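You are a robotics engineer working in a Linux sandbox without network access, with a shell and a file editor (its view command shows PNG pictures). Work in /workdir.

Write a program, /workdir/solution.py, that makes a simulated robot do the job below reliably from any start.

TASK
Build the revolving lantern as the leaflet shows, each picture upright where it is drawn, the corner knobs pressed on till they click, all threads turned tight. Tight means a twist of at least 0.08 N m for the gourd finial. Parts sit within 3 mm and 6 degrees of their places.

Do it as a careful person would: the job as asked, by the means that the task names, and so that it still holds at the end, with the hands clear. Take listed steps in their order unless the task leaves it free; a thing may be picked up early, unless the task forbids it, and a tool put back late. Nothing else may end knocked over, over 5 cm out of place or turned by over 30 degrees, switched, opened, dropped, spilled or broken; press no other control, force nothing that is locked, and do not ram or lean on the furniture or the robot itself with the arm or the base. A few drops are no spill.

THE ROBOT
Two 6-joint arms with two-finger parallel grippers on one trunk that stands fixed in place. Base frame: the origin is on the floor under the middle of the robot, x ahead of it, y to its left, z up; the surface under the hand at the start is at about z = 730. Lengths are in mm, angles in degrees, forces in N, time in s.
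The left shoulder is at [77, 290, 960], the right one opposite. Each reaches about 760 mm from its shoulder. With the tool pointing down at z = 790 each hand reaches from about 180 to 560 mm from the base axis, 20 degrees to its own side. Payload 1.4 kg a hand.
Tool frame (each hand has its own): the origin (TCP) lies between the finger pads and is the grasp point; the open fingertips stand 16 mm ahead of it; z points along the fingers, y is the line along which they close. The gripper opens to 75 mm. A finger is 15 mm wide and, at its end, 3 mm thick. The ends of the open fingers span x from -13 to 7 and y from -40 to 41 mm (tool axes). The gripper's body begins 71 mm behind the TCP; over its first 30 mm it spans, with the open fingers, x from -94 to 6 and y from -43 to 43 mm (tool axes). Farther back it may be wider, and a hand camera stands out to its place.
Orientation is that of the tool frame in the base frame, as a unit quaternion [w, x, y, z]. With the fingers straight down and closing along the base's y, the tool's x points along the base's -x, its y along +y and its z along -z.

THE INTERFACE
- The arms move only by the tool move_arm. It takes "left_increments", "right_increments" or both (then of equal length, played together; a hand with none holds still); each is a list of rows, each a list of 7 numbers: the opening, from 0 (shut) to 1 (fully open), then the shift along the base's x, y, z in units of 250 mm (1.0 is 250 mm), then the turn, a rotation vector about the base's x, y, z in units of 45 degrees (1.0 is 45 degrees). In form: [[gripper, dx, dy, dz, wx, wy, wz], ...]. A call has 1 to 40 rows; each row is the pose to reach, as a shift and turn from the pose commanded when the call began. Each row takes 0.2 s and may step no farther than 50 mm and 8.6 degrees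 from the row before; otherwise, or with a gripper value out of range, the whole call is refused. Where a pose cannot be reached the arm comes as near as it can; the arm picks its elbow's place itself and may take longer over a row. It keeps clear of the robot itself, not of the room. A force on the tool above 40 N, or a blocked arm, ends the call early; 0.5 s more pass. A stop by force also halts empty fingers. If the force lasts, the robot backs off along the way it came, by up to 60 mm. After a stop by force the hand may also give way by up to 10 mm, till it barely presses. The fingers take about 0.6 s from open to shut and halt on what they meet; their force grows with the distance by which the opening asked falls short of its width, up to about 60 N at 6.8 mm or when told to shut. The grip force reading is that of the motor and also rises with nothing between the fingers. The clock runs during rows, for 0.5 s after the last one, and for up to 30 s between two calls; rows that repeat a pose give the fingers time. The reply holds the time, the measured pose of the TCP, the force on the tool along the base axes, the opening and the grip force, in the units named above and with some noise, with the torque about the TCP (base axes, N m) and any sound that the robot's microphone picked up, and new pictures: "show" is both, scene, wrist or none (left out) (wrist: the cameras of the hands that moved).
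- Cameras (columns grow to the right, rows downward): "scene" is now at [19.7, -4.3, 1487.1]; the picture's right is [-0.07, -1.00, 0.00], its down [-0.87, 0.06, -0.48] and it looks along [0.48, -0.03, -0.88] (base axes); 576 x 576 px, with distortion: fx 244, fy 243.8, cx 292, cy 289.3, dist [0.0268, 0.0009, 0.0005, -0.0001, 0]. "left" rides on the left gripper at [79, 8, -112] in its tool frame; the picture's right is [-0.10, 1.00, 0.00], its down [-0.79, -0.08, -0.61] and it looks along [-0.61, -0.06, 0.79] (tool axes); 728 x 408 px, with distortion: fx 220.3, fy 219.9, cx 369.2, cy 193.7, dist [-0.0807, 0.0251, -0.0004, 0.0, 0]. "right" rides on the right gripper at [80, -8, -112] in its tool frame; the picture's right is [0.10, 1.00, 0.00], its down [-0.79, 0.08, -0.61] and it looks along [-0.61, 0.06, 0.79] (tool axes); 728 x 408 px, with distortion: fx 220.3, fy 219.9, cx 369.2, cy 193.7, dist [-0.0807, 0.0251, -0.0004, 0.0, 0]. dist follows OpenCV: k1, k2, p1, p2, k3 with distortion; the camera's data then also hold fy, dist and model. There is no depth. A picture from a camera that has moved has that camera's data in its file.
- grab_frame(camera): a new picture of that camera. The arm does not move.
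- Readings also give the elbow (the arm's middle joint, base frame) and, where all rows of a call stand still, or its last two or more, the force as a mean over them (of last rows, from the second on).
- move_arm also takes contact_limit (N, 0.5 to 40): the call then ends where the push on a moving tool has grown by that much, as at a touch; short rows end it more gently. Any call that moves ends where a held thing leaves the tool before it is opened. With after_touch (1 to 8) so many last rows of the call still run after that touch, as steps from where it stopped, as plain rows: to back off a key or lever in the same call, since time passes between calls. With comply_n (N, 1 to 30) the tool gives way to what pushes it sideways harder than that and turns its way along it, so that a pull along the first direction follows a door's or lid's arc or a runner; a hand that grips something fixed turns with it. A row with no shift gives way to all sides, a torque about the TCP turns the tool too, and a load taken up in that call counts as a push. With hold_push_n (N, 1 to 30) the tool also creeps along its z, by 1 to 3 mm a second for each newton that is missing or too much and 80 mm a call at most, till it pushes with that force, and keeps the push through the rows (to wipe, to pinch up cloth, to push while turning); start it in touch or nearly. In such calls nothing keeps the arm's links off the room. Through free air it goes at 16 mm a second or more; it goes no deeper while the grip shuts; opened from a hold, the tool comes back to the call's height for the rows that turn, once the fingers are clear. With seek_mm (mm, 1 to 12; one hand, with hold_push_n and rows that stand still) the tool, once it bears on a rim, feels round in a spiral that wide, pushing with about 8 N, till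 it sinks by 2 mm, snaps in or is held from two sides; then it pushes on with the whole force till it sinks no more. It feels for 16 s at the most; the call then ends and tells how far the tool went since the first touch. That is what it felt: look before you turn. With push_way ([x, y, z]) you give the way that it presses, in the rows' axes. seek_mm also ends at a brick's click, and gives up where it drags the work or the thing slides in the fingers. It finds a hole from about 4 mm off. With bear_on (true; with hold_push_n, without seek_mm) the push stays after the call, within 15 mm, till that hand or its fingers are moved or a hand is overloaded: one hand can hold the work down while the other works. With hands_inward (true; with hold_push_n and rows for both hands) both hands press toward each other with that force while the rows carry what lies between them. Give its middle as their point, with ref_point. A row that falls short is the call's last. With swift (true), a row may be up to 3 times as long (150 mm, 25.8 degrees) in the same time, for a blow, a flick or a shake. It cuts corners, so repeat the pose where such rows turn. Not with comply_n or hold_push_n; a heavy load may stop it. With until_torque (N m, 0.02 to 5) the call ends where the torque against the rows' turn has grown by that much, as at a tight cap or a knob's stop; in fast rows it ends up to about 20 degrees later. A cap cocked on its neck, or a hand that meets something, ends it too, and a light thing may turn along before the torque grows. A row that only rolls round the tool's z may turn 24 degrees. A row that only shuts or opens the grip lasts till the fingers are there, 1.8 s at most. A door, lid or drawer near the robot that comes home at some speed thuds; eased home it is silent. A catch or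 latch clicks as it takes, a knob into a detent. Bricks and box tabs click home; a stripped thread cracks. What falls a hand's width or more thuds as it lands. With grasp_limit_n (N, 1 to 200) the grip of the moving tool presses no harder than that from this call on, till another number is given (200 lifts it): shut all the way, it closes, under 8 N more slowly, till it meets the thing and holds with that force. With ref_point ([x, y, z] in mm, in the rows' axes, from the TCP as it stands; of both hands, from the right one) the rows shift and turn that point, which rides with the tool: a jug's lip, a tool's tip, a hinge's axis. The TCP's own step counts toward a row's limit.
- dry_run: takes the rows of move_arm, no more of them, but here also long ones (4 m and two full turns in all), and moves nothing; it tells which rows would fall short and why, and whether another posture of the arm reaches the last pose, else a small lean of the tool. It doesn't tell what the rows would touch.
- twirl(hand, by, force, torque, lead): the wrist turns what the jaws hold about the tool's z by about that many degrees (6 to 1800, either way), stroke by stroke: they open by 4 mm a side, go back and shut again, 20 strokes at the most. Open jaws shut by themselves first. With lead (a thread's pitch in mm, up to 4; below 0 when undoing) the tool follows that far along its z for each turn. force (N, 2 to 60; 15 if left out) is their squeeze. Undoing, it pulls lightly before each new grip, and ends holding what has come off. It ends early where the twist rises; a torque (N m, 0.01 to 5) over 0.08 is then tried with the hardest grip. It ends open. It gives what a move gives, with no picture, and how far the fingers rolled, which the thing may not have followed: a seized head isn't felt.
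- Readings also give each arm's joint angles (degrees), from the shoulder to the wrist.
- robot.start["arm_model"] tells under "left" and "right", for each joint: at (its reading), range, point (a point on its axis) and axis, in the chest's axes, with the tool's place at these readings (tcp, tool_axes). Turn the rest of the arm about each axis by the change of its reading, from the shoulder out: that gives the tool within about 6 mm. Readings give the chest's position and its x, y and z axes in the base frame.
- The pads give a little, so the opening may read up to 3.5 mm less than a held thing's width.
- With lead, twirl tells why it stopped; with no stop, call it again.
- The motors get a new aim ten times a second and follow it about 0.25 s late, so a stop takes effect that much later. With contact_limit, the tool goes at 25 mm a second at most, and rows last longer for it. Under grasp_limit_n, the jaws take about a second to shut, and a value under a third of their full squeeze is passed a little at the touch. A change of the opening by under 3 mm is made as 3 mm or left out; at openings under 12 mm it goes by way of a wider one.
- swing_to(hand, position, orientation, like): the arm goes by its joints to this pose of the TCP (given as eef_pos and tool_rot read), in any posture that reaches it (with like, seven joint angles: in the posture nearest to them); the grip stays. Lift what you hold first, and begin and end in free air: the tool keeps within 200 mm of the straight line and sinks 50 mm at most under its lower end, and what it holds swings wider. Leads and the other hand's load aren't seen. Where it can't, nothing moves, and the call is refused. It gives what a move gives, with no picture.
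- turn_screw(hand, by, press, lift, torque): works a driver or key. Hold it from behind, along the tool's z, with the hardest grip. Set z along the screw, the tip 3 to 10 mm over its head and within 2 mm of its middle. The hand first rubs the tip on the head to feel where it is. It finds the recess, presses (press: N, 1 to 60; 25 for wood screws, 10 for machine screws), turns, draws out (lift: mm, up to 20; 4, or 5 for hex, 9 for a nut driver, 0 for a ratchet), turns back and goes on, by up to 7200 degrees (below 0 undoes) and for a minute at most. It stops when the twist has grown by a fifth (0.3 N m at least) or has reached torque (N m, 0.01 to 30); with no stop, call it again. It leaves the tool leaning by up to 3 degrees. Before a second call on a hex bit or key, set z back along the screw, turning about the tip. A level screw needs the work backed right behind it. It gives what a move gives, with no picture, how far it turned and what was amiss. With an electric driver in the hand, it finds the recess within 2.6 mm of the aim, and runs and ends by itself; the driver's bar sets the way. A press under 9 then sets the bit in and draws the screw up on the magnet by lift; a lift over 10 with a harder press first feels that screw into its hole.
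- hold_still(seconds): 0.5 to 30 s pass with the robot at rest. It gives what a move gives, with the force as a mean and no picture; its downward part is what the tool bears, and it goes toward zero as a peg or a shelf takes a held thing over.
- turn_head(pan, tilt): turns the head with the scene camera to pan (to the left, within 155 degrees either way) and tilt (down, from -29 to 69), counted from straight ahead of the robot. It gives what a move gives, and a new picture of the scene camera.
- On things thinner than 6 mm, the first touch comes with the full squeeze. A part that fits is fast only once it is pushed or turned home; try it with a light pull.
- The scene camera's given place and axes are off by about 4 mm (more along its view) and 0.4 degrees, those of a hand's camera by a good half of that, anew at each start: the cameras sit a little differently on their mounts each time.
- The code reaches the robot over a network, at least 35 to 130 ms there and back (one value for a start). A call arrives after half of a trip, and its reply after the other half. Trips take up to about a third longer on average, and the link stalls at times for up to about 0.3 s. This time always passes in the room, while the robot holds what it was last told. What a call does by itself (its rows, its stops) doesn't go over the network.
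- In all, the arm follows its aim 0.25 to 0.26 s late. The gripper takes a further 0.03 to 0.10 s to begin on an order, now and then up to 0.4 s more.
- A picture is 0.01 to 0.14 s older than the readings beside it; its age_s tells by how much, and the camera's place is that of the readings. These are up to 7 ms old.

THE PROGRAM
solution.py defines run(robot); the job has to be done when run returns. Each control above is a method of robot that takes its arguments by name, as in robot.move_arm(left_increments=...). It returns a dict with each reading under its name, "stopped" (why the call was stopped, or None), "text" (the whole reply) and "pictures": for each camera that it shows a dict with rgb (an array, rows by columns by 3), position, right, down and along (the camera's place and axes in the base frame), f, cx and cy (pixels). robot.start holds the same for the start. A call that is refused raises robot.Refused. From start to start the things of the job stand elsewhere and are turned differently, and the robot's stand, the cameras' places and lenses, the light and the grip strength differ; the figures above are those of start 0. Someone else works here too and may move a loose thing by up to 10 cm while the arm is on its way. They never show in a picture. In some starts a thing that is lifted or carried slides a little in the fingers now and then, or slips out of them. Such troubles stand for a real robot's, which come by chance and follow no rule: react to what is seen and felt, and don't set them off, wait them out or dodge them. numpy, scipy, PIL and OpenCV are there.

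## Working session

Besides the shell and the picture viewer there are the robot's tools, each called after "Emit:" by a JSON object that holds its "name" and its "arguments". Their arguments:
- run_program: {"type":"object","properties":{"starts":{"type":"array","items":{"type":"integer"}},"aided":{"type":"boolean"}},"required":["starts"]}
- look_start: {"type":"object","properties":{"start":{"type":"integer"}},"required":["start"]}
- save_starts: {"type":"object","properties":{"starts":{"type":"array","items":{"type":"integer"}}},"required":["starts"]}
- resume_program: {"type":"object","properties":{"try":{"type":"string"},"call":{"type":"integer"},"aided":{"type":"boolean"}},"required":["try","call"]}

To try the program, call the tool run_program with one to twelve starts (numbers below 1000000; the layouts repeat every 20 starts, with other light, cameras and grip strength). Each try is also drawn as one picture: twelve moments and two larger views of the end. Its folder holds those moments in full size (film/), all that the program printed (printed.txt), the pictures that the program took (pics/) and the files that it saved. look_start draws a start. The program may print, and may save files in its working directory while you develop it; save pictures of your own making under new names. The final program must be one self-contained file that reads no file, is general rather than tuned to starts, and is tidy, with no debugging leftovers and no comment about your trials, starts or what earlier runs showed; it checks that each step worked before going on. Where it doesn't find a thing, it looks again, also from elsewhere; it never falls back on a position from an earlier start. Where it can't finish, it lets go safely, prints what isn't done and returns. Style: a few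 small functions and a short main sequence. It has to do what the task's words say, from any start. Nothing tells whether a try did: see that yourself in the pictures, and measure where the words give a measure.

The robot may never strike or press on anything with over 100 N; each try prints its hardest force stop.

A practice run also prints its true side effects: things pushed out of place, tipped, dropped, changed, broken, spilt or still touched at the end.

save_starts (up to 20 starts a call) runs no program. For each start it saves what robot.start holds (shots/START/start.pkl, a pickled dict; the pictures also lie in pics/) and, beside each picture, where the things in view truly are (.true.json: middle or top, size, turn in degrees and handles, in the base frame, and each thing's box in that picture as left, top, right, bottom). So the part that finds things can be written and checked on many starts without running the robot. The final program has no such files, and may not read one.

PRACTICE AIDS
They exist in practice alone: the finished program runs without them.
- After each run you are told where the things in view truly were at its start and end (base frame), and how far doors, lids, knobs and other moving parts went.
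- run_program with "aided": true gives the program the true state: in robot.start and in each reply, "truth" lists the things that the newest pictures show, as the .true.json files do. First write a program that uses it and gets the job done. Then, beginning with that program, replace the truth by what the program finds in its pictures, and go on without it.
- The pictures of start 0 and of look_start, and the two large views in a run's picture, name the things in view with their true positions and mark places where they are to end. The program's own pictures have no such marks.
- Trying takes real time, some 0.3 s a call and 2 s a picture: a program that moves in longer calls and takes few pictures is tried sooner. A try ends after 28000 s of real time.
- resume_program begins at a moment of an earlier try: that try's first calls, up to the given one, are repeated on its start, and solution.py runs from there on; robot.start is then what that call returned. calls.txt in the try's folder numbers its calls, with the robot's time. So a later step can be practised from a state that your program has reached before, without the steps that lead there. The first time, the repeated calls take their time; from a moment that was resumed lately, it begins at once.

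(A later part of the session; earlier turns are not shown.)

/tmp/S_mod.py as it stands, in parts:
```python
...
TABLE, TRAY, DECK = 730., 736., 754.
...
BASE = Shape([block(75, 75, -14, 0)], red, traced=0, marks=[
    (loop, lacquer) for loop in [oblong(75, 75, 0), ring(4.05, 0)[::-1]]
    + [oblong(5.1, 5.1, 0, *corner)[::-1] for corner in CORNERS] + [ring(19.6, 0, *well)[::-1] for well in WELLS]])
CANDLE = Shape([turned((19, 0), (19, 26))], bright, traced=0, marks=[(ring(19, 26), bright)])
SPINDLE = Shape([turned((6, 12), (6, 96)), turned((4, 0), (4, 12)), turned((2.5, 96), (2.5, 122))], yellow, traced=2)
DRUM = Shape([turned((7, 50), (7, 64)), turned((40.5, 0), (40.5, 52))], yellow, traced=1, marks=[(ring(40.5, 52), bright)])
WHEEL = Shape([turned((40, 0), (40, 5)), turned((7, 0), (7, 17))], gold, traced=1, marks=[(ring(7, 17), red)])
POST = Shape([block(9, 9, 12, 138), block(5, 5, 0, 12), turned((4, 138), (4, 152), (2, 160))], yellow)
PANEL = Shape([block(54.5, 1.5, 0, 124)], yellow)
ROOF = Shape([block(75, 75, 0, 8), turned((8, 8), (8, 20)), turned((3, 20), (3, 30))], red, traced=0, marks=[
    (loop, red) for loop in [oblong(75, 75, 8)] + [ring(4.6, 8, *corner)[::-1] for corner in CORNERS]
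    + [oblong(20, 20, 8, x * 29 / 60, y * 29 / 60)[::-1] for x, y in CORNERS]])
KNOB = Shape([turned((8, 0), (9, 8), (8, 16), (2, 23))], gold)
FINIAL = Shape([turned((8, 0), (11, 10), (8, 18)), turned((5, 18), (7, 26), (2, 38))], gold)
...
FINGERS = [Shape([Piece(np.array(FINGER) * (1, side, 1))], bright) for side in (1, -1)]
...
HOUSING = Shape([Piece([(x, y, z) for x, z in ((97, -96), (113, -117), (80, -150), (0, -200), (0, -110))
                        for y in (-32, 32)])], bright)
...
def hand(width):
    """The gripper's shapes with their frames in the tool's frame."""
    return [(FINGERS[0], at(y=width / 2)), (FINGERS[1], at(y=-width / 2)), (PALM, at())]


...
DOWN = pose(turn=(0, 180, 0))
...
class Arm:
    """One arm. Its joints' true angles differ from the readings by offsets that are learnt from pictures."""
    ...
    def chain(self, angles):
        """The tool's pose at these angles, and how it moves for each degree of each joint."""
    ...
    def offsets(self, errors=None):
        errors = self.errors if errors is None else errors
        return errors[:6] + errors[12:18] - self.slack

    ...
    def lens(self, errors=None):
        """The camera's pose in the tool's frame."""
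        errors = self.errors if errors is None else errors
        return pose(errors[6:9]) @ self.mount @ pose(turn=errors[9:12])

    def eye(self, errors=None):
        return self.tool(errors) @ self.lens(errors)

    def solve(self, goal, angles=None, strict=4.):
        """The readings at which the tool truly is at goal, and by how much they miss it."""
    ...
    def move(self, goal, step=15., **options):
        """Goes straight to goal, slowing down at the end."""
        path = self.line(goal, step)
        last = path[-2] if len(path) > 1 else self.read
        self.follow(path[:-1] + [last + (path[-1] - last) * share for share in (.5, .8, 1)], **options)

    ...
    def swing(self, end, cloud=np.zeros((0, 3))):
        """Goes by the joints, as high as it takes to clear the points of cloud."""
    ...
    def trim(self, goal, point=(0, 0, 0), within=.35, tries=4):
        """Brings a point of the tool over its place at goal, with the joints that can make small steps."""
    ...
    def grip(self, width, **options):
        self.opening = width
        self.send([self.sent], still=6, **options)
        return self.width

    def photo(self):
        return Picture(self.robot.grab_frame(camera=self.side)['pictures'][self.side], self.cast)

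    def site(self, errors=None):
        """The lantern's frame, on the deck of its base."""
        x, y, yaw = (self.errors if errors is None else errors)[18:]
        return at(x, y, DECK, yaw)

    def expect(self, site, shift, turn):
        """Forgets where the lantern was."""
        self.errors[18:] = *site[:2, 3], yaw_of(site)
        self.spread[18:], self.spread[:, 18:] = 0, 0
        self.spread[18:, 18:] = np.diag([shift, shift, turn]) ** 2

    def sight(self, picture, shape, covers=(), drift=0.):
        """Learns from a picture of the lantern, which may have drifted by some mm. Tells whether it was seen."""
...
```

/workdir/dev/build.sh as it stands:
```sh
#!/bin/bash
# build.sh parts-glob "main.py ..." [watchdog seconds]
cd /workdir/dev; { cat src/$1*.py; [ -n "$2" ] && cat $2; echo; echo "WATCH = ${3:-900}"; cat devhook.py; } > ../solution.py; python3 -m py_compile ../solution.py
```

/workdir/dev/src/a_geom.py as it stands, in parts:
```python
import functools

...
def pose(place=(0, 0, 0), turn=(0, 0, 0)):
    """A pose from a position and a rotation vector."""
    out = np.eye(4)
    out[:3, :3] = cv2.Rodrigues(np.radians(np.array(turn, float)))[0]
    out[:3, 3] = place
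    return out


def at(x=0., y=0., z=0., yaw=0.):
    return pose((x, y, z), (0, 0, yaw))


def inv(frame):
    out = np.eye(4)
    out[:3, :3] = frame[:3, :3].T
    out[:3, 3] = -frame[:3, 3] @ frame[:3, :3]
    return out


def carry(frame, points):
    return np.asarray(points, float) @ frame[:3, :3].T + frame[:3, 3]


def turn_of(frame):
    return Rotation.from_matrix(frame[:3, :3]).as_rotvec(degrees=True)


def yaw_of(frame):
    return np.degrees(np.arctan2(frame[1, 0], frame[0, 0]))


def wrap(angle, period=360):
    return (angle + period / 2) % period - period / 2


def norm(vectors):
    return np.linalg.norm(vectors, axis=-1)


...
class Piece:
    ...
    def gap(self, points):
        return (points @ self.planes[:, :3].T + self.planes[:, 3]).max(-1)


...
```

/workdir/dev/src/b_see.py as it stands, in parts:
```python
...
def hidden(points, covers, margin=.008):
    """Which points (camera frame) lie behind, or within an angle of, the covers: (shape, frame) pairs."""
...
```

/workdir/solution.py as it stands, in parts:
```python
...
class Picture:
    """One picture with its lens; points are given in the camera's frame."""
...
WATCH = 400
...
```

View /tmp/a.png

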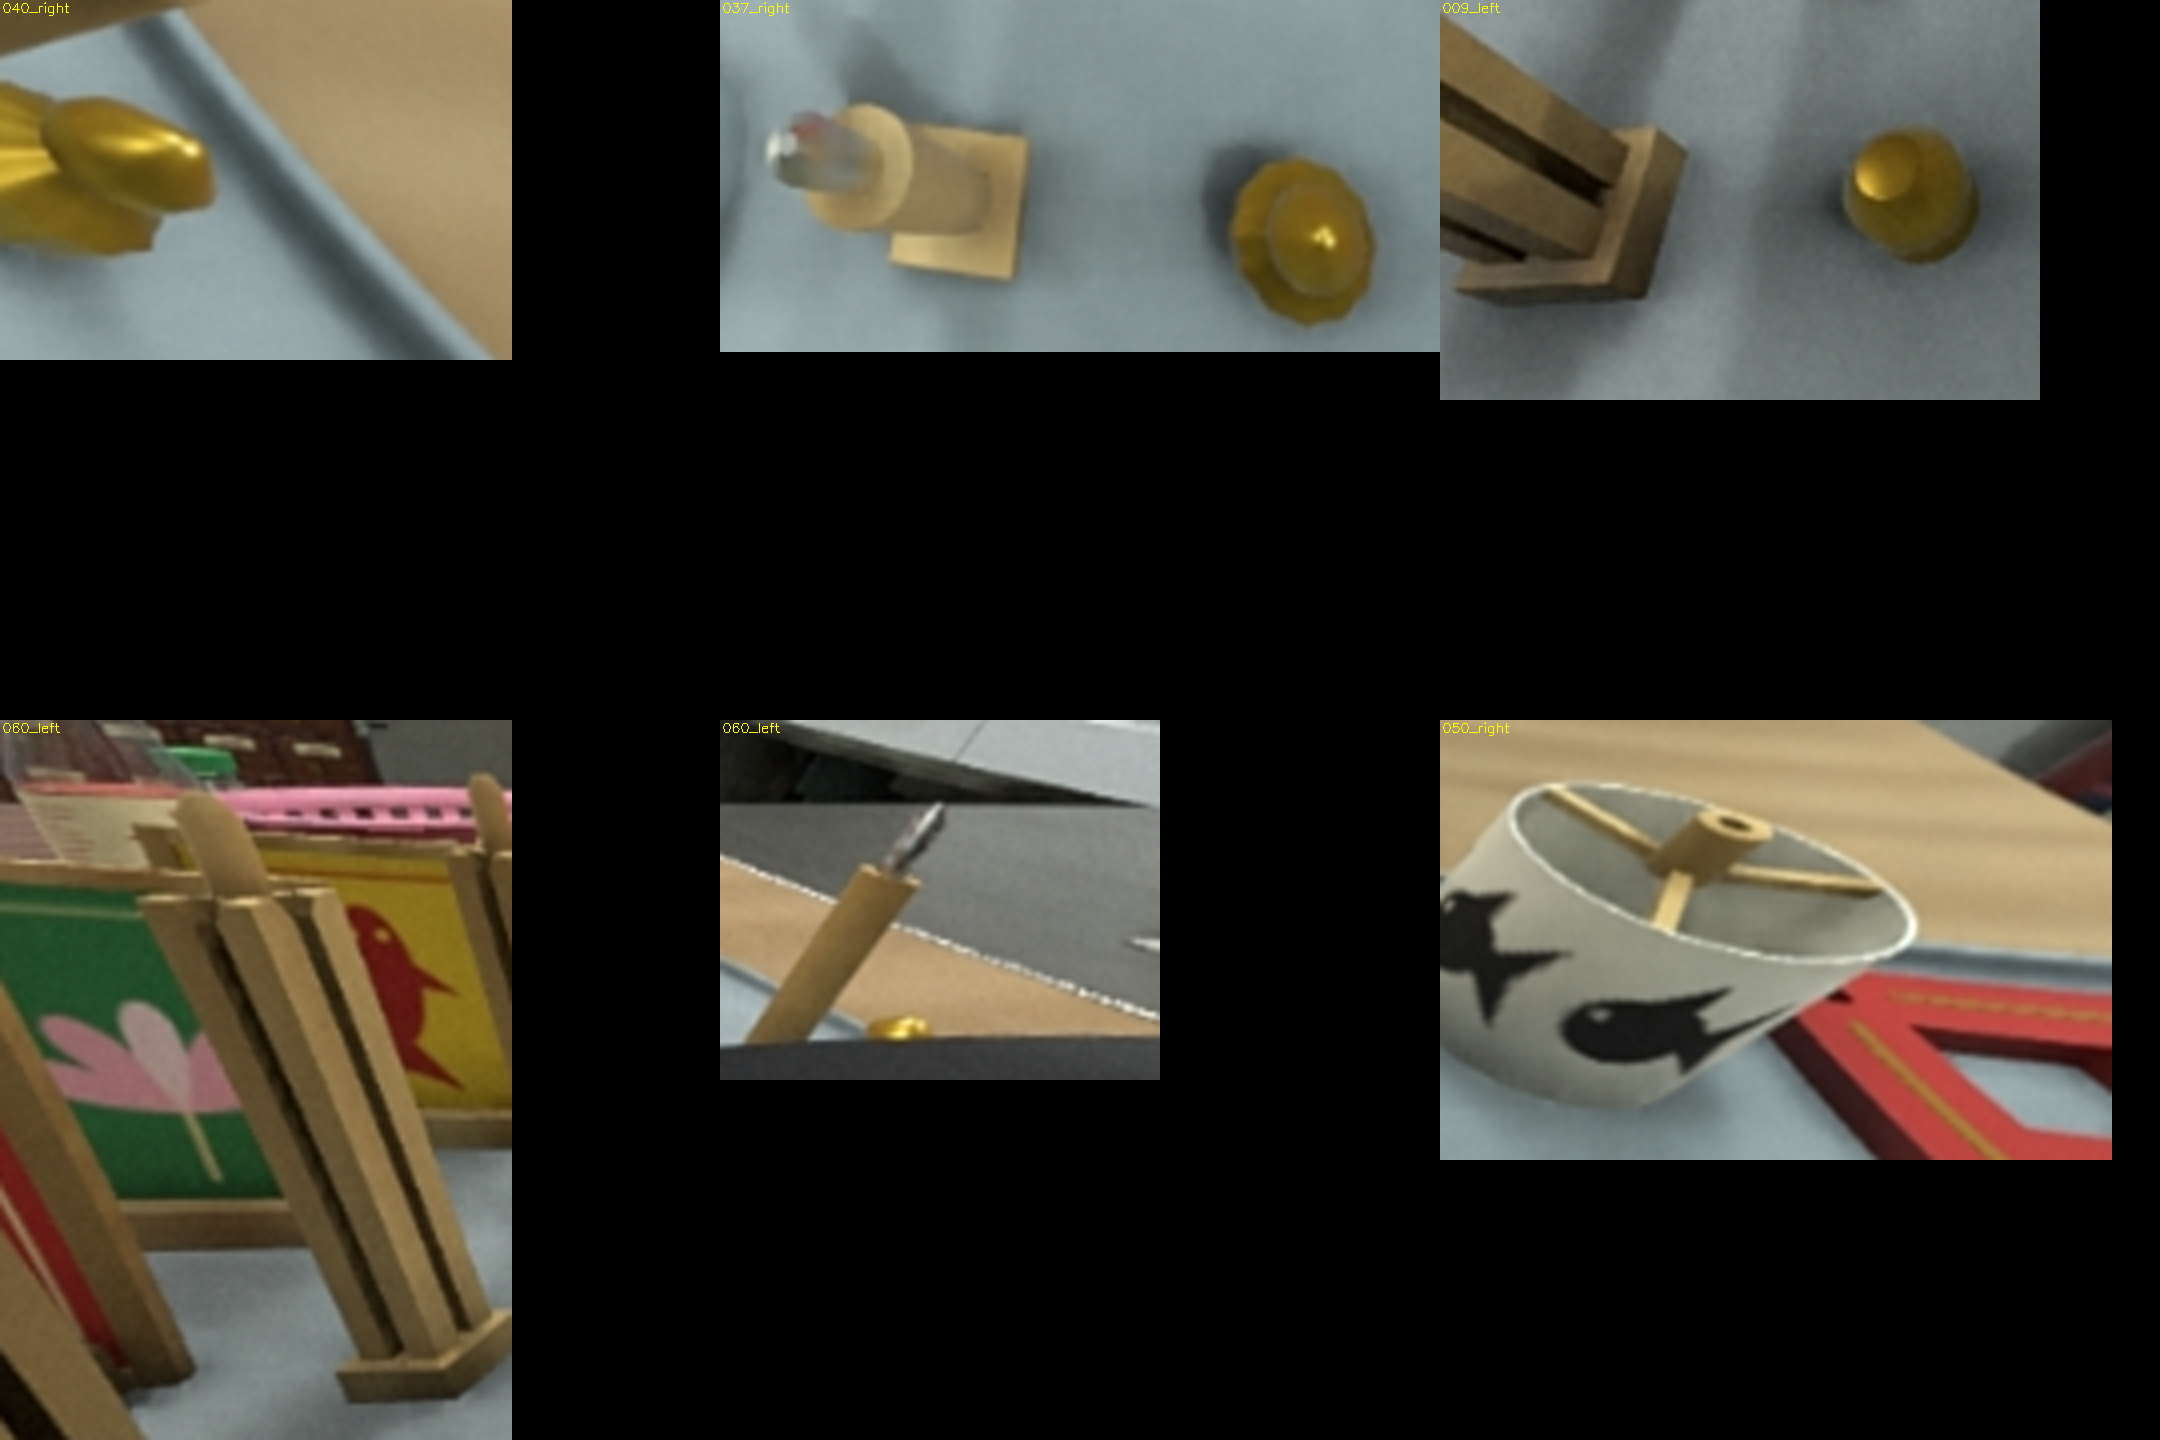

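```bash
cd /workdir/dev; cat > src/e_hand.py <<'E'


# ---------------------------------------------------------------- handling a part

PINCH = (2, 0, 9)


@dataclasses.dataclass
class Kind:
    """How a kind of part is handled; heights are in its own frame."""
    name: str
    shape: Shape
    period: float       # it is gripped and set alike after this turn about z
    pinch: float        # height of the grip
    width: float        # what the jaws then hold
    opening: float
    squeeze: float
    pitches: tuple      # how far the fingers may lean from the vertical, the best first
    lift: float         # rise that takes it out of its holder or seat
    lean: float = .3    # how crooked it may stand


def aim(point, yaw, pitch=0., back=0., lean=0.):
    """The tool's pose with the fingertips' pinch on a point or back from it, pitched towards yaw."""
    return at(*point, yaw) @ pose(turn=(lean, -pitch, 0)) @ DOWN @ at(z=-back) @ at(*-np.array(PINCH))


def locate(arm, picture, shape, frame, sigmas, covers=(), pivot=0.):
    """Refines a shape's frame, given in the tool's, from a picture. Returns it and the share of edges found."""
    back = inv(arm.lens())

    def moved(x):
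        return frame @ at(z=pivot) @ pose(x[:3], x[3:]) @ at(z=-pivot)

    covers = [(cover, back @ place) for cover, place in [*covers, *hand(arm.width)]]
    x, _, share = find(picture, shape, lambda x: back @ moved(x), np.diag(np.square(sigmas)), covers)
    log('locate', round(share, 2), x)
    return moved(x), share


def effort(arm, goals, cloud, width):
    """How awkward it is for the arm to take these poses in turn."""
    total, angles = 0, None
    for goal in goals:
        angles, miss = arm.solve(goal, angles)
        room = np.minimum(angles - arm.limits[:, 0], arm.limits[:, 1] - angles)
        total += 20 * miss + (np.maximum(12 - room, 0) ** 2).sum() / 20 + abs(angles[5]) / 60
        if miss > 5:
            return total + 1000
        total += max(12 - arm.gap(goal, cloud, width), 0) ** 2
    return total


def pick(arm, kind, frame, grip, cloud):
    """Lifts the part that stands about at frame, and returns its frame in the tool's."""
    arm.opening = kind.opening
    arm.swing(arm.solve(frame @ grip @ at(z=-70))[0], cloud)
    tool, free = arm.tool(), 3 if kind.period > 15 else .01
    seen, share = locate(arm, arm.photo(), kind.shape, inv(tool) @ frame, (6, 6, 1, kind.lean, kind.lean, free))
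    frame = tool @ seen
    goal = frame @ grip
    arm.move(goal @ at(z=-16))
    arm.trim(goal @ at(z=-16), PINCH, within=.7, tries=2)
    arm.move(goal, 5)
    log('at grip', (inv(goal) @ arm.tool())[:3, 3], turn_of(inv(goal) @ arm.tool()))
    width = arm.grip(0, grasp_limit_n=kind.squeeze)
    held = inv(arm.tool()) @ frame
    log('gripped', kind.name, width, arm.reply[arm.side + '_gripper_force'], (inv(goal) @ arm.tool())[:3, 3])
    arm.move(at(z=kind.lift) @ goal, 6)
    arm.load = [(kind.shape, held)]
    return held, frame


KINDS = {kind.name: kind for kind in (
    Kind('candle', CANDLE, 15, 22, 38, 58, 15, (0, 15), 25),
    Kind('spindle', SPINDLE, 15, 78, 12, 36, 30, (20, 10, 30, 0), 25, 1.),
    Kind('drum', DRUM, 15, 61, 14, 32, 20, (0, 15), 25),
    Kind('wheel', WHEEL, 15, 15.5, 14, 32, 20, (0, 15), 25),
    Kind('post', POST, 90, 108, 18, 40, 40, (20, 30, 10, 0), 25, 1.),
    Kind('panel', PANEL, 180, 110, 3, 26, 30, (30, 20, 40), 25, 3.),
    Kind('roof', ROOF, 90, 17, 16, 36, 50, (0, 15), 25),
    Kind('knob', KNOB, 15, 11, 18, 38, 40, (20, 10, 0, 30), 25),
    Kind('finial', FINIAL, 15, 12, 22, 42, 20, (0,), 25))}
E
sed -i 's/^import functools/import dataclasses\nimport functools/' src/a_geom.py
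cat > xlib.py <<'E'


PARK = np.array([-40, 5, 85, 80, 90, -20.])
NAMES = {'tin candle': 'candle', 'lantern spindle': 'spindle', 'paper shadow drum': 'drum', 'foil vane wheel': 'wheel', 'bamboo post': 'post',
         'lantern roof': 'roof', 'corner knob': 'knob', 'gourd finial': 'finial'}
def truths(reply):
    T = {}
    for t in reply.get('truth', []): T.setdefault(t['name'], []).append(t)
    return T
def tframe(t): return at(*t['centre'][:2], t['foot_top_z'][0], t['yaw'])
def things(T):
    out = {}
    for n, ts in T.items():
        if n == 'lantern base': continue
        for i, t in enumerate(sorted(ts, key=lambda t: t['centre'][0] - t['centre'][1] * .3)):
            if 'panel' in n: out[n.split()[1]] = ('panel', tframe(t))
            else: out[NAMES[n] + str(i)] = (NAMES[n], tframe(t))
    for i in range(4): out[f'knob{i}'] = ('knob', out[f'post{i}'][1] @ at(58, 0, 0))
    if 'finial0' not in out: out['finial0'] = ('finial', at(0, -52) @ out['spindle0'][1])
    return out
def cloud_of(W, but=None, a=None):
    c = [carry(f, KINDS[k].shape.cloud) for n, (k, f) in W.items() if n != but]
    if a is not None: c.append(carry(a.site(), BASE.cloud))
    return np.vstack(c)
def learn(a, views, cloud, shape=BASE, drift=0.):
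    for yaw, pitch, back, lean in views:
        g = aim(a.site()[:3, 3], yaw, pitch, back, lean)
        q, miss = a.solve(g)
        if miss > 25 or a.gap(g, cloud, 75) < 20: log('skip', yaw, pitch, back, miss); continue
        a.swing(q, cloud); a.sight(a.photo(), shape, drift=drift)
def shift_base(a, x, y, cloud):
    s = a.site(); turn = -wrap(yaw_of(s), 90)
    best = None
    for yaw in (wrap(yaw_of(s) + 90 + 180 * k) for k in (0, 1)):
        for pitch in (0, 10, -10, 20, -20):
            g = aim((*s[:2, 3], DECK - 2), yaw, pitch); h = at(x, y, 0, turn) @ at(*-s[:2, 3]) @ g
            miss = max(a.solve(f)[1] for f in (g, h, at(z=25) @ g))
            if best is None or miss + abs(pitch) * .01 < best[0]: best = miss + abs(pitch) * .01, g, h
    log('shift', best[0]); _, g, h = best
    a.opening = 50; a.swing(a.solve(at(z=35) @ g)[0], cloud); a.sight(a.photo(), BASE)
    g = a.site() @ inv(s) @ g; a.move(g, 6)
    log('width', a.grip(0, grasp_limit_n=25))
    a.move(at(z=6) @ g, 3); a.move(at(z=6) @ h, 18); a.move(h, 2); a.grip(45); a.move(at(z=50) @ h, 12)
    a.expect(at(x, y, DECK, yaw_of(s) + turn), 4, 2); a.sight(a.photo(), BASE)
def setup(robot):
    T = truths(robot.start); B = T['lantern base'][0]
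    L, R = Arm(robot, 'left'), Arm(robot, 'right')
    for a in (L, R): a.swing(PARK)
    r = robot.grab_frame(camera='scene'); T = truths(r); log({n: len(t) for n, t in T.items()}); W = things(T); cloud = cloud_of(W)
    R.expect(at(*B['centre'][:2], DECK, B['yaw']), 3, 1)
    learn(R, [(20, 15, 150, 0), (70, 15, 110, 10), (-30, 15, 110, -10)], cloud)
    shift_base(R, max(W['candle0'][1][0, 3] - 5, 340), -55, cloud)
    learn(R, [(30, 25, 90, 0), (90, 0, 80, 10), (-50, 0, 110, -10)], cloud)
    R.swing(PARK, cloud)
    L.expect(R.site(), 3, 1)
    learn(L, [(-40, 15, 180, 0), (0, 20, 150, -10), (-90, 10, 140, 10), (20, 0, 80, 0), (-20, 25, 80, 0)], cloud)
    for a in (L, R): log(a.side, a.errors, np.sqrt(np.diag(a.spread)))
    return L, R, W
def save(L, R, W, name='state.pkl'):
    _pk.dump({a.side: {k: v for k, v in vars(a).items() if k not in ('robot', 'reply', 'load')} for a in (L, R)} | {'W': W}, open(name, 'wb'))
    log('SAVED', name, max(L.reply['t'], R.reply['t']))
def restore(robot):
    import base64
    st = _pk.loads(base64.b64decode(STATE)); arms = []
    for side in ('left', 'right'):
        a = Arm.__new__(Arm); vars(a).update(st[side]); a.robot, a.reply, a.load = robot, robot.start, []; arms.append(a)
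    return *arms, st['W']
def best_grip(a, kind, frame, cloud, pitches=None, yaws=None):
    opts = []
    for i, pitch in enumerate(pitches or kind.pitches):
        for yaw in yaws or np.arange(0, 360, max(kind.period, 30)):
            g = aim((0, 0, kind.pinch), yaw + (0 if kind.name != 'panel' else 0), pitch)
            opts.append((i * 3 + effort(a, [frame @ g @ at(z=-70), frame @ g, at(z=kind.lift) @ frame @ g], cloud, kind.opening), yaw, pitch, g))
    b = min(opts, key=lambda o: o[0]); log('grip', kind.name, b[:3]); return b[3]
E
cat > devhook.py <<'E'


# ================= development hooks =================
import os as _os, threading as _th, pickle as _pk, traceback as _tb, time as _time
np.set_printoptions(precision=2, suppress=True, linewidth=220)
_LOG = open('log.txt', 'w')
_N = [0, 0.]
def log(*a):
    print(f'[{_N[0]}|{_N[1]:.0f}]', *a, file=_LOG, flush=True)
def _bark():
    log('WATCHDOG'); _os._exit(3)
_t = _th.Timer(WATCH, _bark); _t.daemon = True; _t.start()
_find = find; _FITS = []
def _name(shape):
    return next((n for n, v in globals().items() if v is shape), None) or next((f'FINGERS[{i}]' for i in (0, 1) if FINGERS[i] is shape), shape)
def find(picture, shape, place, spread, covers=(), **k):
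    out = _find(picture, shape, place, spread, covers, **k)
    f0 = place(np.zeros(len(spread))); J = np.array([np.r_[(c := inv(f0) @ place(s))[:3, 3], turn_of(c)] for s in .1 * np.eye(len(spread))]) / .1
    nm = _name(shape)
    _FITS.append(dict(call=_N[0], eye=picture.eye, shape=nm if isinstance(nm, str) else getattr(shape, 'recipe', None), prior=f0, post=place(out[0]), spread=J.T @ spread @ J, cov=J.T @ out[1] @ J, share=out[2],
                      covers=[(_name(c), f) for c, f in covers if isinstance(_name(c), str)], cast=getattr(picture, 'cast', None)))
    _pk.dump(_FITS, open('fits.pkl', 'wb'))
    return out
class _Robot:
    def __init__(s, r): s._r = r; s.start = r.start; s.Refused = r.Refused
    def __getattr__(s, n):
        f = getattr(s._r, n)
        def call(*a, **k):
            r = f(*a, **k); _N[0] += 1; _N[1] = r.get('t', _N[1])
            extra = [l for l in r.get('text', '').split('\n') if l and not any(l.startswith(p) for p in ('t:', 'left_', 'right_', 'chest', 'head pan')) and n != 'grab_frame']
            if extra: log('   TEXT', n, ' | '.join(extra)[:400])
            return r
        return call
_run = run
def run(robot):
    t0 = _time.time()
    try:
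        _run(_Robot(robot))
    except Exception:
        log(_tb.format_exc()); print(_tb.format_exc()[-300:])
    log('real', _time.time() - t0, 'cpu', _time.process_time())
E
cat > x3.py <<'E'
def run(robot):
    L, R, W = setup(robot)
    L.swing(PARK, cloud_of(W))
    save(L, R, W)
E
./build.sh '[a-e]' "xlib.py x3.py" 400
```

```text
(no output)
```

Emit:
{"name": "run_program", "arguments": {"starts": [0], "aided": true}}

```text
start 0: the program ran to its end; ended at 90 s after 35 calls; force stops 0; side effects: none; picture: runs/009_start0/film.png
truly, at the start (base frame, mm): lantern base middle [406.0, -85.0, 742.0], turned 6.0 degrees; bamboo post middle [246.0, 216.0, 816.0], turned -91.0 degrees; bamboo post middle [316.0, 215.0, 816.0], turned -91.0 degrees; bamboo post middle [386.0, 214.0, 816.0], turned -91.0 degrees; bamboo post middle [456.0, 213.0, 816.0], turned -91.0 degrees; red star panel middle [321.0, 325.0, 798.0], turned -91.0 degrees; yellow carp panel middle [460.0, 323.0, 798.0], turned -91.0 degrees; blue moon panel middle [251.0, 326.0, 798.0], turned -91.0 degrees; green lotus panel middle [390.0, 324.0, 798.0], turned -91.0 degrees; tin candle middle [260.0, -290.0, 749.0], turned -90.0 degrees; tin candle middle [260.0, -365.0, 749.0], turned -90.0 degrees; lantern spindle middle [260.0, -430.0, 797.0], turned -90.0 degrees; paper shadow drum middle [470.0, -300.0, 768.0], turned -90.0 degrees; foil vane wheel middle [357.0, -300.0, 744.0], turned -90.0 degrees; lantern roof middle [433.0, -445.0, 751.0], turned -90.0 degrees; corner knob middle [245.0, 158.0, 747.0], turned -91.0 degrees
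truly, at the end (base frame, mm): lantern base middle [344.0, -56.0, 742.0], turned 0.0 degrees; bamboo post middle [246.0, 216.0, 816.0], turned -91.0 degrees; bamboo post middle [316.0, 215.0, 816.0], turned -91.0 degrees; bamboo post middle [386.0, 214.0, 816.0], turned -91.0 degrees; bamboo post middle [456.0, 213.0, 816.0], turned -91.0 degrees; red star panel middle [321.0, 325.0, 798.0], turned -91.0 degrees; yellow carp panel middle [460.0, 323.0, 798.0], turned -91.0 degrees; blue moon panel middle [251.0, 326.0, 798.0], turned -91.0 degrees; green lotus panel middle [390.0, 324.0, 798.0], turned -91.0 degrees; tin candle middle [260.0, -290.0, 749.0], turned -90.0 degrees; tin candle middle [260.0, -365.0, 749.0], turned -90.0 degrees; lantern spindle middle [260.0, -430.0, 797.0], turned -90.0 degrees; paper shadow drum middle [470.0, -300.0, 768.0], turned -90.0 degrees; foil vane wheel middle [357.0, -300.0, 744.0], turned -90.0 degrees; lantern roof middle [433.0, -445.0, 751.0], turned -90.0 degrees; corner knob middle [245.0, 158.0, 747.0], turned -91.0 degrees
```

```bash
cd /workdir; cut -c1-220 runs/009_start0/log.txt; tail -3 runs/009_start0/calls.txt; ls runs/009_start0/ runs/009_start0/pics | head -30 | tr '\n' ' '
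```

```text
[0|0] swing left 22 156 0 17
[1|5]    TEXT move_arm left joints allow a turn about the tool's z of: [100.0, -150.0]
[1|5] swing right 22 184 0 11
[2|8]    TEXT move_arm right joints allow a turn about the tool's z of: [150.0, -100.0]
[3|8] {'lantern base': 1, 'bamboo post': 4, 'red star panel': 1, 'yellow carp panel': 1, 'blue moon panel': 1, 'green lotus panel': 1, 'tin candle': 2, 'lantern spindle': 1, 'paper shadow drum': 1, 'foil vane wheel': 1, 
[3|8] swing right 22 110 0 18
[4|13]    TEXT move_arm right joints allow a turn about the tool's z of: [110.0, -130.0]
[5|13] sight right 0.9 [ -0.91   0.77  -0.1    0.38  -1.01  -1.31  -1.29  -0.42   0.37   0.04   0.01   0.01  -0.01   0.01  -0.     0.    -0.    -0.   402.84 -85.17   5.71]
[5|13] swing right 22 100 0 11
[6|17]    TEXT move_arm right joints allow a turn about the tool's z of: [170.0, -70.0]
[7|17] sight right 0.85 [ -0.63   0.33   0.2    0.66  -0.93  -1.08  -4.19  -1.38   1.82  -0.05  -0.09  -0.03  -0.    -0.04  -0.03  -0.01  -0.02   0.08 403.22 -85.58   5.87]
[7|17] swing right 22 95 0 18
[8|22]    TEXT move_arm right joints allow a turn about the tool's z of: [40.0, -190.0]
[9|22] sight right 0.88 [ -0.63   0.49   0.19   0.59  -0.77  -0.81  -3.93  -0.5    1.23  -0.18  -0.08  -0.04  -0.03   0.04  -0.    -0.04   0.04   0.04 402.84 -85.49   5.66]
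[9|22] shift 0.022251300764724126
[9|22] swing right 22 86 0 21
[10|28]    TEXT move_arm right joints allow a turn about the tool's z of: [180.0, -60.0]
[11|28] sight right 0.82 [ -0.67   0.48  -0.04   0.81  -0.78  -0.9   -3.33  -0.62   2.27  -0.18  -0.08  -0.04  -0.09   0.05  -0.01  -0.08   0.02   0.08 402.76 -85.67   5.77]
[12|31]    TEXT move_arm right joints allow a turn about the tool's z of: [180.0, -60.0]
[13|34]    TEXT move_arm right joints allow a turn about the tool's z of: [180.0, -60.0]
[13|34] width 26.2
[14|36]    TEXT move_arm right joints allow a turn about the tool's z of: [180.0, -60.0]
[15|39]    TEXT move_arm right joints allow a turn about the tool's z of: [170.0, -70.0]
[16|41]    TEXT move_arm right joints allow a turn about the tool's z of: [170.0, -70.0]
[17|43]    TEXT move_arm right joints allow a turn about the tool's z of: [170.0, -70.0]
[18|46]    TEXT move_arm right joints allow a turn about the tool's z of: [170.0, -70.0]
[19|46] sight right 0.82 [ -0.67   0.52  -0.12   0.82  -0.79  -0.83  -3.34  -0.54   2.54  -0.17  -0.12  -0.07  -0.     0.09   0.02  -0.1    0.01   0.   339.92 -54.96  -0.03]
[19|46] swing right 22 25 0 12
[20|50]    TEXT move_arm right joints allow a turn about the tool's z of: [100.0, -140.0]
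[21|50] sight right 0.91 [ -0.65   0.37   0.29   0.57  -0.75  -1.22  -3.34  -0.77   2.14  -0.2   -0.07  -0.03   0.09   0.05   0.08   0.03   0.02  -0.15 340.1  -55.89   0.12]
[21|50] swing right 22 29 0 13
[22|54]    TEXT move_arm right joints allow a turn about the tool's z of: [170.0, -70.0]
[23|54] sight right 0.89 [ -0.64   0.32   0.47   0.42  -0.78  -1.16  -3.54  -0.85   1.73  -0.2   -0.11  -0.06   0.01   0.02  -0.04  -0.11  -0.05   0.09 339.77 -56.28   0.12]
[23|54] swing right 22 100 0 23
[24|60]    TEXT move_arm right joints allow a turn about the tool's z of: [30.0, -210.0]
[25|60] sight right 0.93 [ -0.61   0.24   0.49   0.45  -0.77  -1.1   -3.21  -1.02   2.07  -0.19  -0.11  -0.05   0.02  -0.05  -0.03  -0.03  -0.04   0.06 339.69 -56.58   0.11]
[25|60] swing right 22 115 0 18
[26|65]    TEXT move_arm right joints allow a turn about the tool's z of: [150.0, -100.0]
[26|65] swing left 22 50 0 22
[27|71]    TEXT move_arm left joints allow a turn about the tool's z of: [130.0, -100.0]
[28|71] sight left 0.91 [  1.74  -0.28   0.26  -2.21   2.29   2.5    1.65  -0.79   0.3   -0.05   0.01   0.02   0.01  -0.     0.    -0.01   0.01   0.   343.39 -57.28  -0.33]
[28|71] swing left 22 86 0 8
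[29|74]    TEXT move_arm left joints allow a turn about the tool's z of: [180.0, -60.0]
[30|74] sight left 0.92 [  1.93  -0.41   0.72  -2.71   2.46   2.74   0.     0.33  -0.22  -0.15  -0.03  -0.04  -0.01  -0.06  -0.01   0.01   0.04  -0.02 344.74 -58.82  -0.21]
[30|74] swing left 22 84 0 16
[31|79]    TEXT move_arm left joints allow a turn about the tool's z of: [80.0, -160.0]
[32|79] sight left 0.87 [  2.01  -0.27   0.66  -2.73   2.47   2.75  -1.18   0.37   0.06  -0.16  -0.01  -0.03   0.     0.1    0.05  -0.01  -0.02   0.04 345.65 -59.71  -0.31]
[32|79] swing left 22 76 0 19
[33|84]    TEXT move_arm left joints allow a turn about the tool's z of: [190.0, -50.0]
[34|84] sight left 0.92 [  1.9   -0.     0.45  -2.97   2.51   2.4   -1.64   0.23  -0.34  -0.12  -0.13  -0.12  -0.06   0.02  -0.01  -0.08   0.04   0.04 347.27 -61.34  -0.6 ]
[34|84] skip -20 25 80 0.0015797364013064715
[34|84] left [  1.9   -0.     0.45  -2.97   2.51   2.4   -1.64   0.23  -0.34  -0.12  -0.13  -0.12  -0.06   0.02  -0.01  -0.08   0.04   0.04 347.27 -61.34  -0.6 ] [0.36 0.35 0.49 0.33 0.18 0.58 0.66 0.78 1.45 0.13 0.16 0.
[34|84] right [ -0.61   0.24   0.49   0.45  -0.77  -1.1   -3.21  -1.02   2.07  -0.19  -0.11  -0.05   0.02  -0.05  -0.03  -0.03  -0.04   0.06 339.69 -56.58   0.11] [0.32 0.23 0.37 0.22 0.08 0.33 0.38 0.52 0.74 0.08 0.14 0
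[34|84] swing left 22 24 0 20
[35|90]    TEXT move_arm left joints allow a turn about the tool's z of: [100.0, -150.0]
[35|90] SAVED state.pkl 89.7
[35|90] real 73.97631430625916 cpu 2.962822458
33 84.1 s move_arm
34 84.2 s grab_frame
35 89.7 s move_arm
runs/009_start0/: calls.txt film film.png fits.pkl log.txt pics printed.txt solution.py state.pkl  runs/009_start0/pics: 000_left.json 000_left.png 000_right.json 000_right.png 000_scene.json 000_scene.png 004_scene.json 004_scene.png 006_right.json 006_right.png 009_right.json 009_right.png 012_right.json 012_right.png 015_right.json 015_right.png 025_right.json 025_right.png 
```

```bash
cd /workdir/dev; sed -i "s/'chest', 'head pan'))/'chest', 'head pan', 'left joints', 'right joints'))/" devhook.py
cat > state.sh <<'E'
#!/bin/bash
python3 -c "
import base64,sys;print('\n\nSTATE = %r'%base64.b64encode(open('/workdir/runs/$1/${2:-state.pkl}','rb').read()).decode())" > /workdir/dev/st.py
E
chmod +x state.sh; ./state.sh 009_start0
cat > x4.py <<'E'
def handcloud(a):
    t = a.tool(); return np.vstack([carry(t @ f, s.cloud) for s, f in [*hand(a.width), (HOUSING, at()), *a.load]])
def run(robot):
    L, R, W = restore(robot)
    for name in ('candle0', 'spindle0', 'drum0', 'wheel0', 'roof0', 'finial0', 'post1', 'knob1', 'moon'):
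      try:
        k, frame = W[name]; kind = KINDS[k]; a, o = (R, L) if frame[1, 3] < 0 else (L, R); side = 1 if a is L else -1
        cloud = cloud_of(W, name, a); log('=====', name)
        if name == 'post1': R.swing(PARK, cloud_of(W)); L.swing(PARK, cloud_of(W))
        grip = best_grip(a, kind, frame, cloud, yaws=(0, 180) if k == 'panel' else None)
        a.opening = kind.opening
        held, frame = pick(a, kind, frame, grip, cloud_of(W, None, a) if k != 'post' and k != 'panel' and k != 'spindle' else cloud)
        a.photo()
        back = a.read.copy(); up = a.tool()
        show = min((at(320, -30 + 0 * side, 890, y) @ inv(held) for y in range(0, 360, 15)), key=lambda g: effort(a, [g], cloud, 20) + abs(wrap(yaw_of(g @ DOWN) + 30 * side)) * .1)
        a.swing(a.solve(show)[0], cloud)
        p = (a.tool() @ held)[:3, 3]
        oc = np.vstack([cloud, handcloud(a)])
        opts = [aim(p + (0, 0, dz), side * y, pt, b) for y in (50, 70, 90) for pt in (75, 60, 45) for b in (45, 60, 80, 110) for dz in (10,)]
        g = min(opts, key=lambda g: effort(o, [g], oc, 75) + norm(g[:3, 3] - p) * .2 - g[2, 2] * 30 + 50 * (o.gap(g, oc, 75) < 16))
        o.opening = 75; o.swing(o.solve(g)[0], oc); pic = o.photo(); log('shown', name, inv(o.eye()) @ a.tool() @ held)
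        _FITS.append(dict(call=_N[0], eye=pic.eye, shape=k.upper(), prior=inv(o.eye()) @ a.tool() @ held, post=inv(o.eye()) @ a.tool() @ held, spread=np.diag([6, 6, 4, 2, 2, 2.]) ** 2, share=0, covers=[]))
        o.swing(o.solve(at(0, -side * 130, 60) @ g, o.read)[0], oc)
        a.swing(back, cloud); a.trim(up, PINCH, tries=3); a.move(at(z=-kind.lift + .5) @ up, 4); a.load = []; a.grip(kind.opening); a.move(a.tool() @ at(z=-70))
      except Trouble as e: log('TROUBLE', e); break
    _pk.dump(_FITS, open('fits.pkl', 'wb'))
E
./build.sh '[a-e]' "st.py xlib.py x4.py" 900
```

```text
(no output)
```

Emit:
{"name": "resume_program", "arguments": {"try": "009_start0", "call": 35, "aided": true}}

```text
start 0: the program ran to its end; ended at 111 s after 9 calls; force stops 0; side effects: lt candle0 is still touched; picture: runs/010_start0/film.png
truly, at the start (base frame, mm): lantern base middle [406.0, -85.0, 742.0], turned 6.0 degrees; bamboo post middle [246.0, 216.0, 816.0], turned -91.0 degrees; bamboo post middle [316.0, 215.0, 816.0], turned -91.0 degrees; bamboo post middle [386.0, 214.0, 816.0], turned -91.0 degrees; bamboo post middle [456.0, 213.0, 816.0], turned -91.0 degrees; red star panel middle [321.0, 325.0, 798.0], turned -91.0 degrees; yellow carp panel middle [460.0, 323.0, 798.0], turned -91.0 degrees; blue moon panel middle [251.0, 326.0, 798.0], turned -91.0 degrees; green lotus panel middle [390.0, 324.0, 798.0], turned -91.0 degrees; tin candle middle [260.0, -290.0, 749.0], turned -90.0 degrees; tin candle middle [260.0, -365.0, 749.0], turned -90.0 degrees; lantern spindle middle [260.0, -430.0, 797.0], turned -90.0 degrees; paper shadow drum middle [470.0, -300.0, 768.0], turned -90.0 degrees; foil vane wheel middle [357.0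, -300.0, 744.0], turned -90.0 degrees; lantern roof middle [433.0, -445.0, 751.0], turned -90.0 degrees; corner knob middle [245.0, 158.0, 747.0], turned -91.0 degrees
truly, at the end (base frame, mm): lantern base middle [344.0, -56.0, 742.0], turned 0.0 degrees; bamboo post middle [246.0, 216.0, 816.0], turned -91.0 degrees; bamboo post middle [316.0, 215.0, 816.0], turned -91.0 degrees; bamboo post middle [386.0, 214.0, 816.0], turned -91.0 degrees; bamboo post middle [456.0, 213.0, 816.0], turned -91.0 degrees; red star panel middle [321.0, 325.0, 798.0], turned -91.0 degrees; yellow carp panel middle [460.0, 323.0, 798.0], turned -91.0 degrees; blue moon panel middle [251.0, 326.0, 798.0], turned -91.0 degrees; green lotus panel middle [390.0, 324.0, 798.0], turned -91.0 degrees; tin candle middle [322.0, -30.0, 903.0], turned 0.0 degrees; tin candle middle [260.0, -365.0, 749.0], turned -90.0 degrees; paper shadow drum middle [470.0, -300.0, 768.0], turned -90.0 degrees; foil vane wheel middle [357.0, -300.0, 744.0], turned -90.0 degrees; lantern roof middle [433.0, -445.0, 751.0], turned -90.0 degrees; corner knob middle [245.0, 158.0, 747.0], turned -91.0 degrees; corner knob middle [315.0, 157.0, 747.0], turned -91.0 degrees
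```

```bash
cd /workdir; grep -v swing runs/010*/log.txt | cut -c1-200 | grep -v '^ \['
```

```text
[0|0] ===== candle0
[0|0] grip candle (np.float64(2.7837752701477694), np.int64(30), 0)
[2|94] locate 0.83 [ 1.85 -5.58 -0.11  0.    0.03 -0.  ]
[5|100] at grip [-0.23 -0.94  0.41] [0.42 0.19 0.11]
[6|104] gripped candle 36.5 13.0 [ 0.42 -1.3   1.22]
[9|111] TROUBLE left arm finds no free way
[9|111] real 21.62718677520752 cpu 1.592379812
```

```bash
cd /workdir/dev; cat > fake.py <<'E'
"""kinematics-only run of a built solution: fake.py start [grep]"""
import sys,types,pickle,json,numpy as np,os,time
def load(start=0,path='/workdir/solution.py'):
    src=open(path).read().split('# ================= development hooks')[0]
    m=types.ModuleType('S');sys.modules['S']=m;m._pk=pickle;m._FITS=[];m._N=[0,0];m.LOG=[];m.ROWS=[0]
    np.set_printoptions(precision=1,suppress=True,linewidth=200)
    m.log=lambda *a:m.LOG.append(' '.join(map(str,a)))
    open('/tmp/S_fake.py','w').write(src);exec(compile(src,'/tmp/S_fake.py','exec'),m.__dict__)
    st=pickle.load(open(f'/workdir/shots/{start}/start.pkl','rb'))
    def follow(s,path,free=True,still=3,**k): s.read=s.sent=np.array(path[-1]);m.ROWS[0]+=len(path)+still+2.5
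    def grip(s,w,**k): s.opening=s.width=w or 15;m.ROWS[0]+=9;return s.width
    m.Arm.follow=follow;m.Arm.grip=grip;m.Arm.photo=lambda s:m.Picture(st['pictures'][s.side])
    m.find=lambda pic,shape,place,spread,covers=(),**k:(np.zeros(len(spread)),spread,1.)
    class R:
        start=st
        class Refused(Exception): pass
    return m,R()
if __name__=='__main__':
    os.chdir('/tmp');m,r=load(int(sys.argv[1]));t=time.time()
    try: m.run(r)
    finally: print('\n'.join(l for l in m.LOG if not l.startswith(('locate','sight','at grip','gripped','shown'))));print('cpu',time.time()-t,'sim',m.ROWS[0]*.2)
E
python3 fake.py 0
```

```text
===== candle0
grip candle (np.float64(2.7837752701477694), np.int64(30), 0)
swing right 22 46 0 13
swing right 21 23 0 16
swing left 19 1 1125 24
TROUBLE left arm finds no free way
cpu 1.1997430324554443 sim 16.900000000000002
```

```bash
cd /workdir/dev; python3 - <<'E'
s=open('x4.py').read()
s=s.replace("o.opening = 75; o.swing(o.solve(g)[0], oc); pic","o.opening = 75; o.swing(o.solve(at(0, -side * 70, 60) @ g)[0], oc); o.swing(o.solve(g, o.read)[0], oc); pic")
s=s.replace("o.swing(o.solve(at(0, -side * 130, 60) @ g, o.read)[0], oc)","o.swing(o.solve(at(0, -side * 70, 60) @ g, o.read)[0], oc); o.swing(PARK * (0, 1, 1, 1, 1, 1), oc)")
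s=s.replace("side * y, pt, b)","side * y, pt, b)").replace("log('shown', name, inv(o.eye()) @ a.tool() @ held)","log('SHOW', name, (inv(o.eye()) @ a.tool() @ held)[:3, 3], o.eye()[:3, 3], p, o.read)")
open('x4.py','w').write(s)
E
./build.sh '[a-e]' "st.py xlib.py x4.py" 900; python3 fake.py 0 | grep -v swing
```

```text
===== candle0
grip candle (np.float64(2.7837752701477694), np.int64(30), 0)
TROUBLE left arm finds no free way
cpu 1.1011650562286377 sim 21.8
```

```bash
cd /workdir/dev; cat > /tmp/t.py <<'E'
import sys;sys.path.insert(0,'/workdir/dev')
import fake,numpy as np
m,r=fake.load(0)
sw=m.Arm.swing
def swing(s,end,cloud=np.zeros((0,3))):
    print(s.side,'from',s.read,s.tool()[:3,3],'to',end,s.chain(end+s.offsets())[0][:3,3],[round(s.gap(s.chain(q+s.offsets())[0],cloud,75)) for q in np.linspace(s.read,end,12)]);sw(s,end,cloud)
m.Arm.swing=swing
m.run(r);print(m.LOG)
E
python3 /tmp/t.py
```

```text
right from [-39.9   4.3  84.9  79.9  90.3 -20. ] [ 269.1 -496.5 1039.5] to [ -7.2  -0.3 139.   40.3  90.7  53.4] [ 261.  -291.7  837. ] [155, 137, 120, 102, 84, 66, 48, 44, 44, 54, 62, 46]
right from [ -7.2   8.  143.6  27.3  90.7  53.4] [ 261.  -291.7  792. ] to [44.8 33.7 73.3 71.9 90.7 15.3] [321.7 -29.  921. ] [22, 33, 44, 55, 66, 78, 90, 103, 115, 127, 139, 120]
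left from [-40.1   4.4  85.5  79.6  90.  -19.9] [ 283.3  500.4 1038.6] to [ 18.3 -25.1 154.1 -13.9  40.2 -19.4] [302.3  88.5 975.9] [131, 125, 106, 109, 93, 76, 61, 67, 55, 39, 20, 2]
left from [ 18.3 -25.1 154.1 -13.9  40.2 -19.4] [302.3  88.5 975.9] to [ 34.4  -1.6 157.2 -45.2  55.2 -12.3] [302.3  18.5 915.9] [2, 1, 4, 7, 10, 12, 15, 18, 20, 22, 22, 20]
['===== candle0', 'grip candle (np.float64(2.7837752701477694), np.int64(30), 0)', 'swing right 22 46 0 13', 'locate 1.0 [0. 0. 0. 0. 0. 0.]', 'at grip [ 0. -0. -0.] [-0. -0.  0.]', 'gripped candle 15 0.1 [ 0. -0. -0.]', 'swing right 21 23 0 16', 'swing left 1 2 0 19', 'swing left 1 0 1125 11', 'TROUBLE left arm finds no free way']
```

```bash
cd /workdir/dev; python3 - <<'E'
s=open('x4.py').read()
s=s.replace("effort(o, [g], oc, 75)","effort(o, [g, at(0, -side * 70, 60) @ g], oc, 75)").replace("at(320, -30 + 0 * side, 890, y)","at(350, -30, 880, y)")
open('x4.py','w').write(s)
E
./build.sh '[a-e]' "st.py xlib.py x4.py" 900; python3 fake.py 0 | grep -v swing
```

```text
===== candle0
grip candle (np.float64(2.7837752701477694), np.int64(30), 0)
SHOW candle0 [ -0.7 -60.3 189.7] [229.8 125.  914.2] [350. -30. 880.] [ 45.7  -8.3 144.4 -13.5  85.6  -3.6]
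===== spindle0
grip spindle (np.float64(0.2946245478083546), np.int64(60), 20)
SHOW spindle0 [ -0.7 -72.6 205.5] [218.7 138.2 924.2] [350. -30. 880.] [ 45.6 -14.1 146.2  -9.5  85.5  -3.7]
===== drum0
grip drum (np.float64(0.18803075583794138), np.int64(90), 0)
SHOW drum0 [ -0.7 -72.6 205.5] [218.7 138.2 924.2] [350. -30. 880.] [ 45.6 -14.1 146.2  -9.5  85.5  -3.7]
===== wheel0
grip wheel (np.float64(0.3789720048133881), np.int64(90), 0)
SHOW wheel0 [ -0.7 -60.3 189.7] [229.8 125.  914.2] [350. -30. 880.] [ 45.7  -8.3 144.4 -13.5  85.6  -3.6]
===== roof0
grip roof (np.float64(1.0153638512212848), np.int64(90), 0)
SHOW roof0 [ -0.7 -60.3 189.7] [229.8 125.  914.2] [350. -30. 880.] [ 45.7  -8.3 144.4 -13.5  85.6  -3.6]
===== finial0
grip finial (np.float64(5.295547213814203), np.int64(300), 0)
SHOW finial0 [ -0.7 -60.3 189.7] [229.8 125.  914.2] [350. -30. 880.] [ 45.7  -8.3 144.4 -13.5  85.6  -3.6]
===== post1
grip post (np.float64(0.9426814026577304), np.int64(90), 20)
SHOW post1 [  1.7 -51.1 171.6] [ 296.8 -199.8  860.7] [350. -30. 880.] [ 20.6  -0.4 157.5 -45.6  43.2 -16. ]
===== knob1
grip knob (np.float64(191.8460155392255), np.int64(90), 20)
SHOW knob1 [  1.7 -51.1 171.6] [ 296.8 -199.8  860.7] [350. -30. 880.] [ 20.6  -0.4 157.5 -45.6  43.2 -16. ]
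===== moon
grip panel (np.float64(7.4973217075141125), 180, 20)
SHOW moon [  1.7 -51.1 171.6] [ 296.8 -199.8  860.7] [350. -30. 880.] [ 20.6  -0.4 157.5 -45.6  43.2 -16. ]
cpu 8.955046892166138 sim 396.8
```

```bash
cd /workdir/dev; python3 - <<'E'
s=open('x4.py').read()
i=s.index("        opts = [aim(");j=s.index("        o.opening = 75")
s=s[:i]+'''        rng = np.random.default_rng(0); opts = []; o.opening = 10
        for _ in range(500):
            g = aim(p + rng.uniform((-90, -90, -10), (90, 90, 90)), side * rng.uniform(10, 100), rng.uniform(45, 95))
            c = carry(inv(g @ o.lens()), [p + (0, 0, 5)]); e = (g @ o.lens())[:3, 3]
            if c[0, 2] < 40 or abs(c[0, 0]) > .9 * c[0, 2] or not -.6 < c[0, 1] / c[0, 2] < .2 or hidden(c, [(s, inv(o.lens()) @ f) for s, f in hand(10)], .1)[0]: continue
            if o.gap(g, oc, 10) < 14: continue
            opts.append((norm(c[0]) + max(0, e[2] - p[2] + 20) + effort(o, [g, at(0, -side * 70, 60) @ g], oc, 10), g))
        g = min(opts, key=lambda o: o[0])[1]
'''+s[j:].replace("o.opening = 75; ","")
s=s.replace("at(350, -30, 880, y)","at(350, -30, 895, y)")
open('x4.py','w').write(s)
E
./build.sh '[a-e]' "st.py xlib.py x4.py" 900; python3 fake.py 0 | grep -v swing
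```

```text
===== candle0
grip candle (np.float64(2.7837752701477694), np.int64(30), 0)
SHOW candle0 [-55.9   0.7 136.4] [267.5  67.  820.7] [350. -30. 895.] [ 52.5  27.2 152.4 -84.3 122.6  -0.9]
===== spindle0
grip spindle (np.float64(0.2946245478083546), np.int64(60), 20)
SHOW spindle0 [-44.  -19.7 120.2] [371.7  88.  846.4] [350. -30. 895.] [ 27.7  26.5 136.9 -66.9  41.3  -5.4]
===== drum0
grip drum (np.float64(0.18803075583794138), np.int64(90), 0)
SHOW drum0 [-90.4 -24.8 116.7] [412.2  98.7 850.5] [350. -30. 895.] [ 22.5  30.9 130.6 -70.   38.   -1.7]
===== wheel0
grip wheel (np.float64(0.3789720048133881), np.int64(90), 0)
SHOW wheel0 [-72.5 -43.8 158.6] [264.4 124.7 862.5] [350. -30. 895.] [ 41.2   4.1 159.9 -62.8  96.   -1.2]
===== roof0
grip roof (np.float64(1.0153638512212848), np.int64(90), 0)
TROUBLE left arm finds no free way
cpu 9.129910230636597 sim 202.0
```

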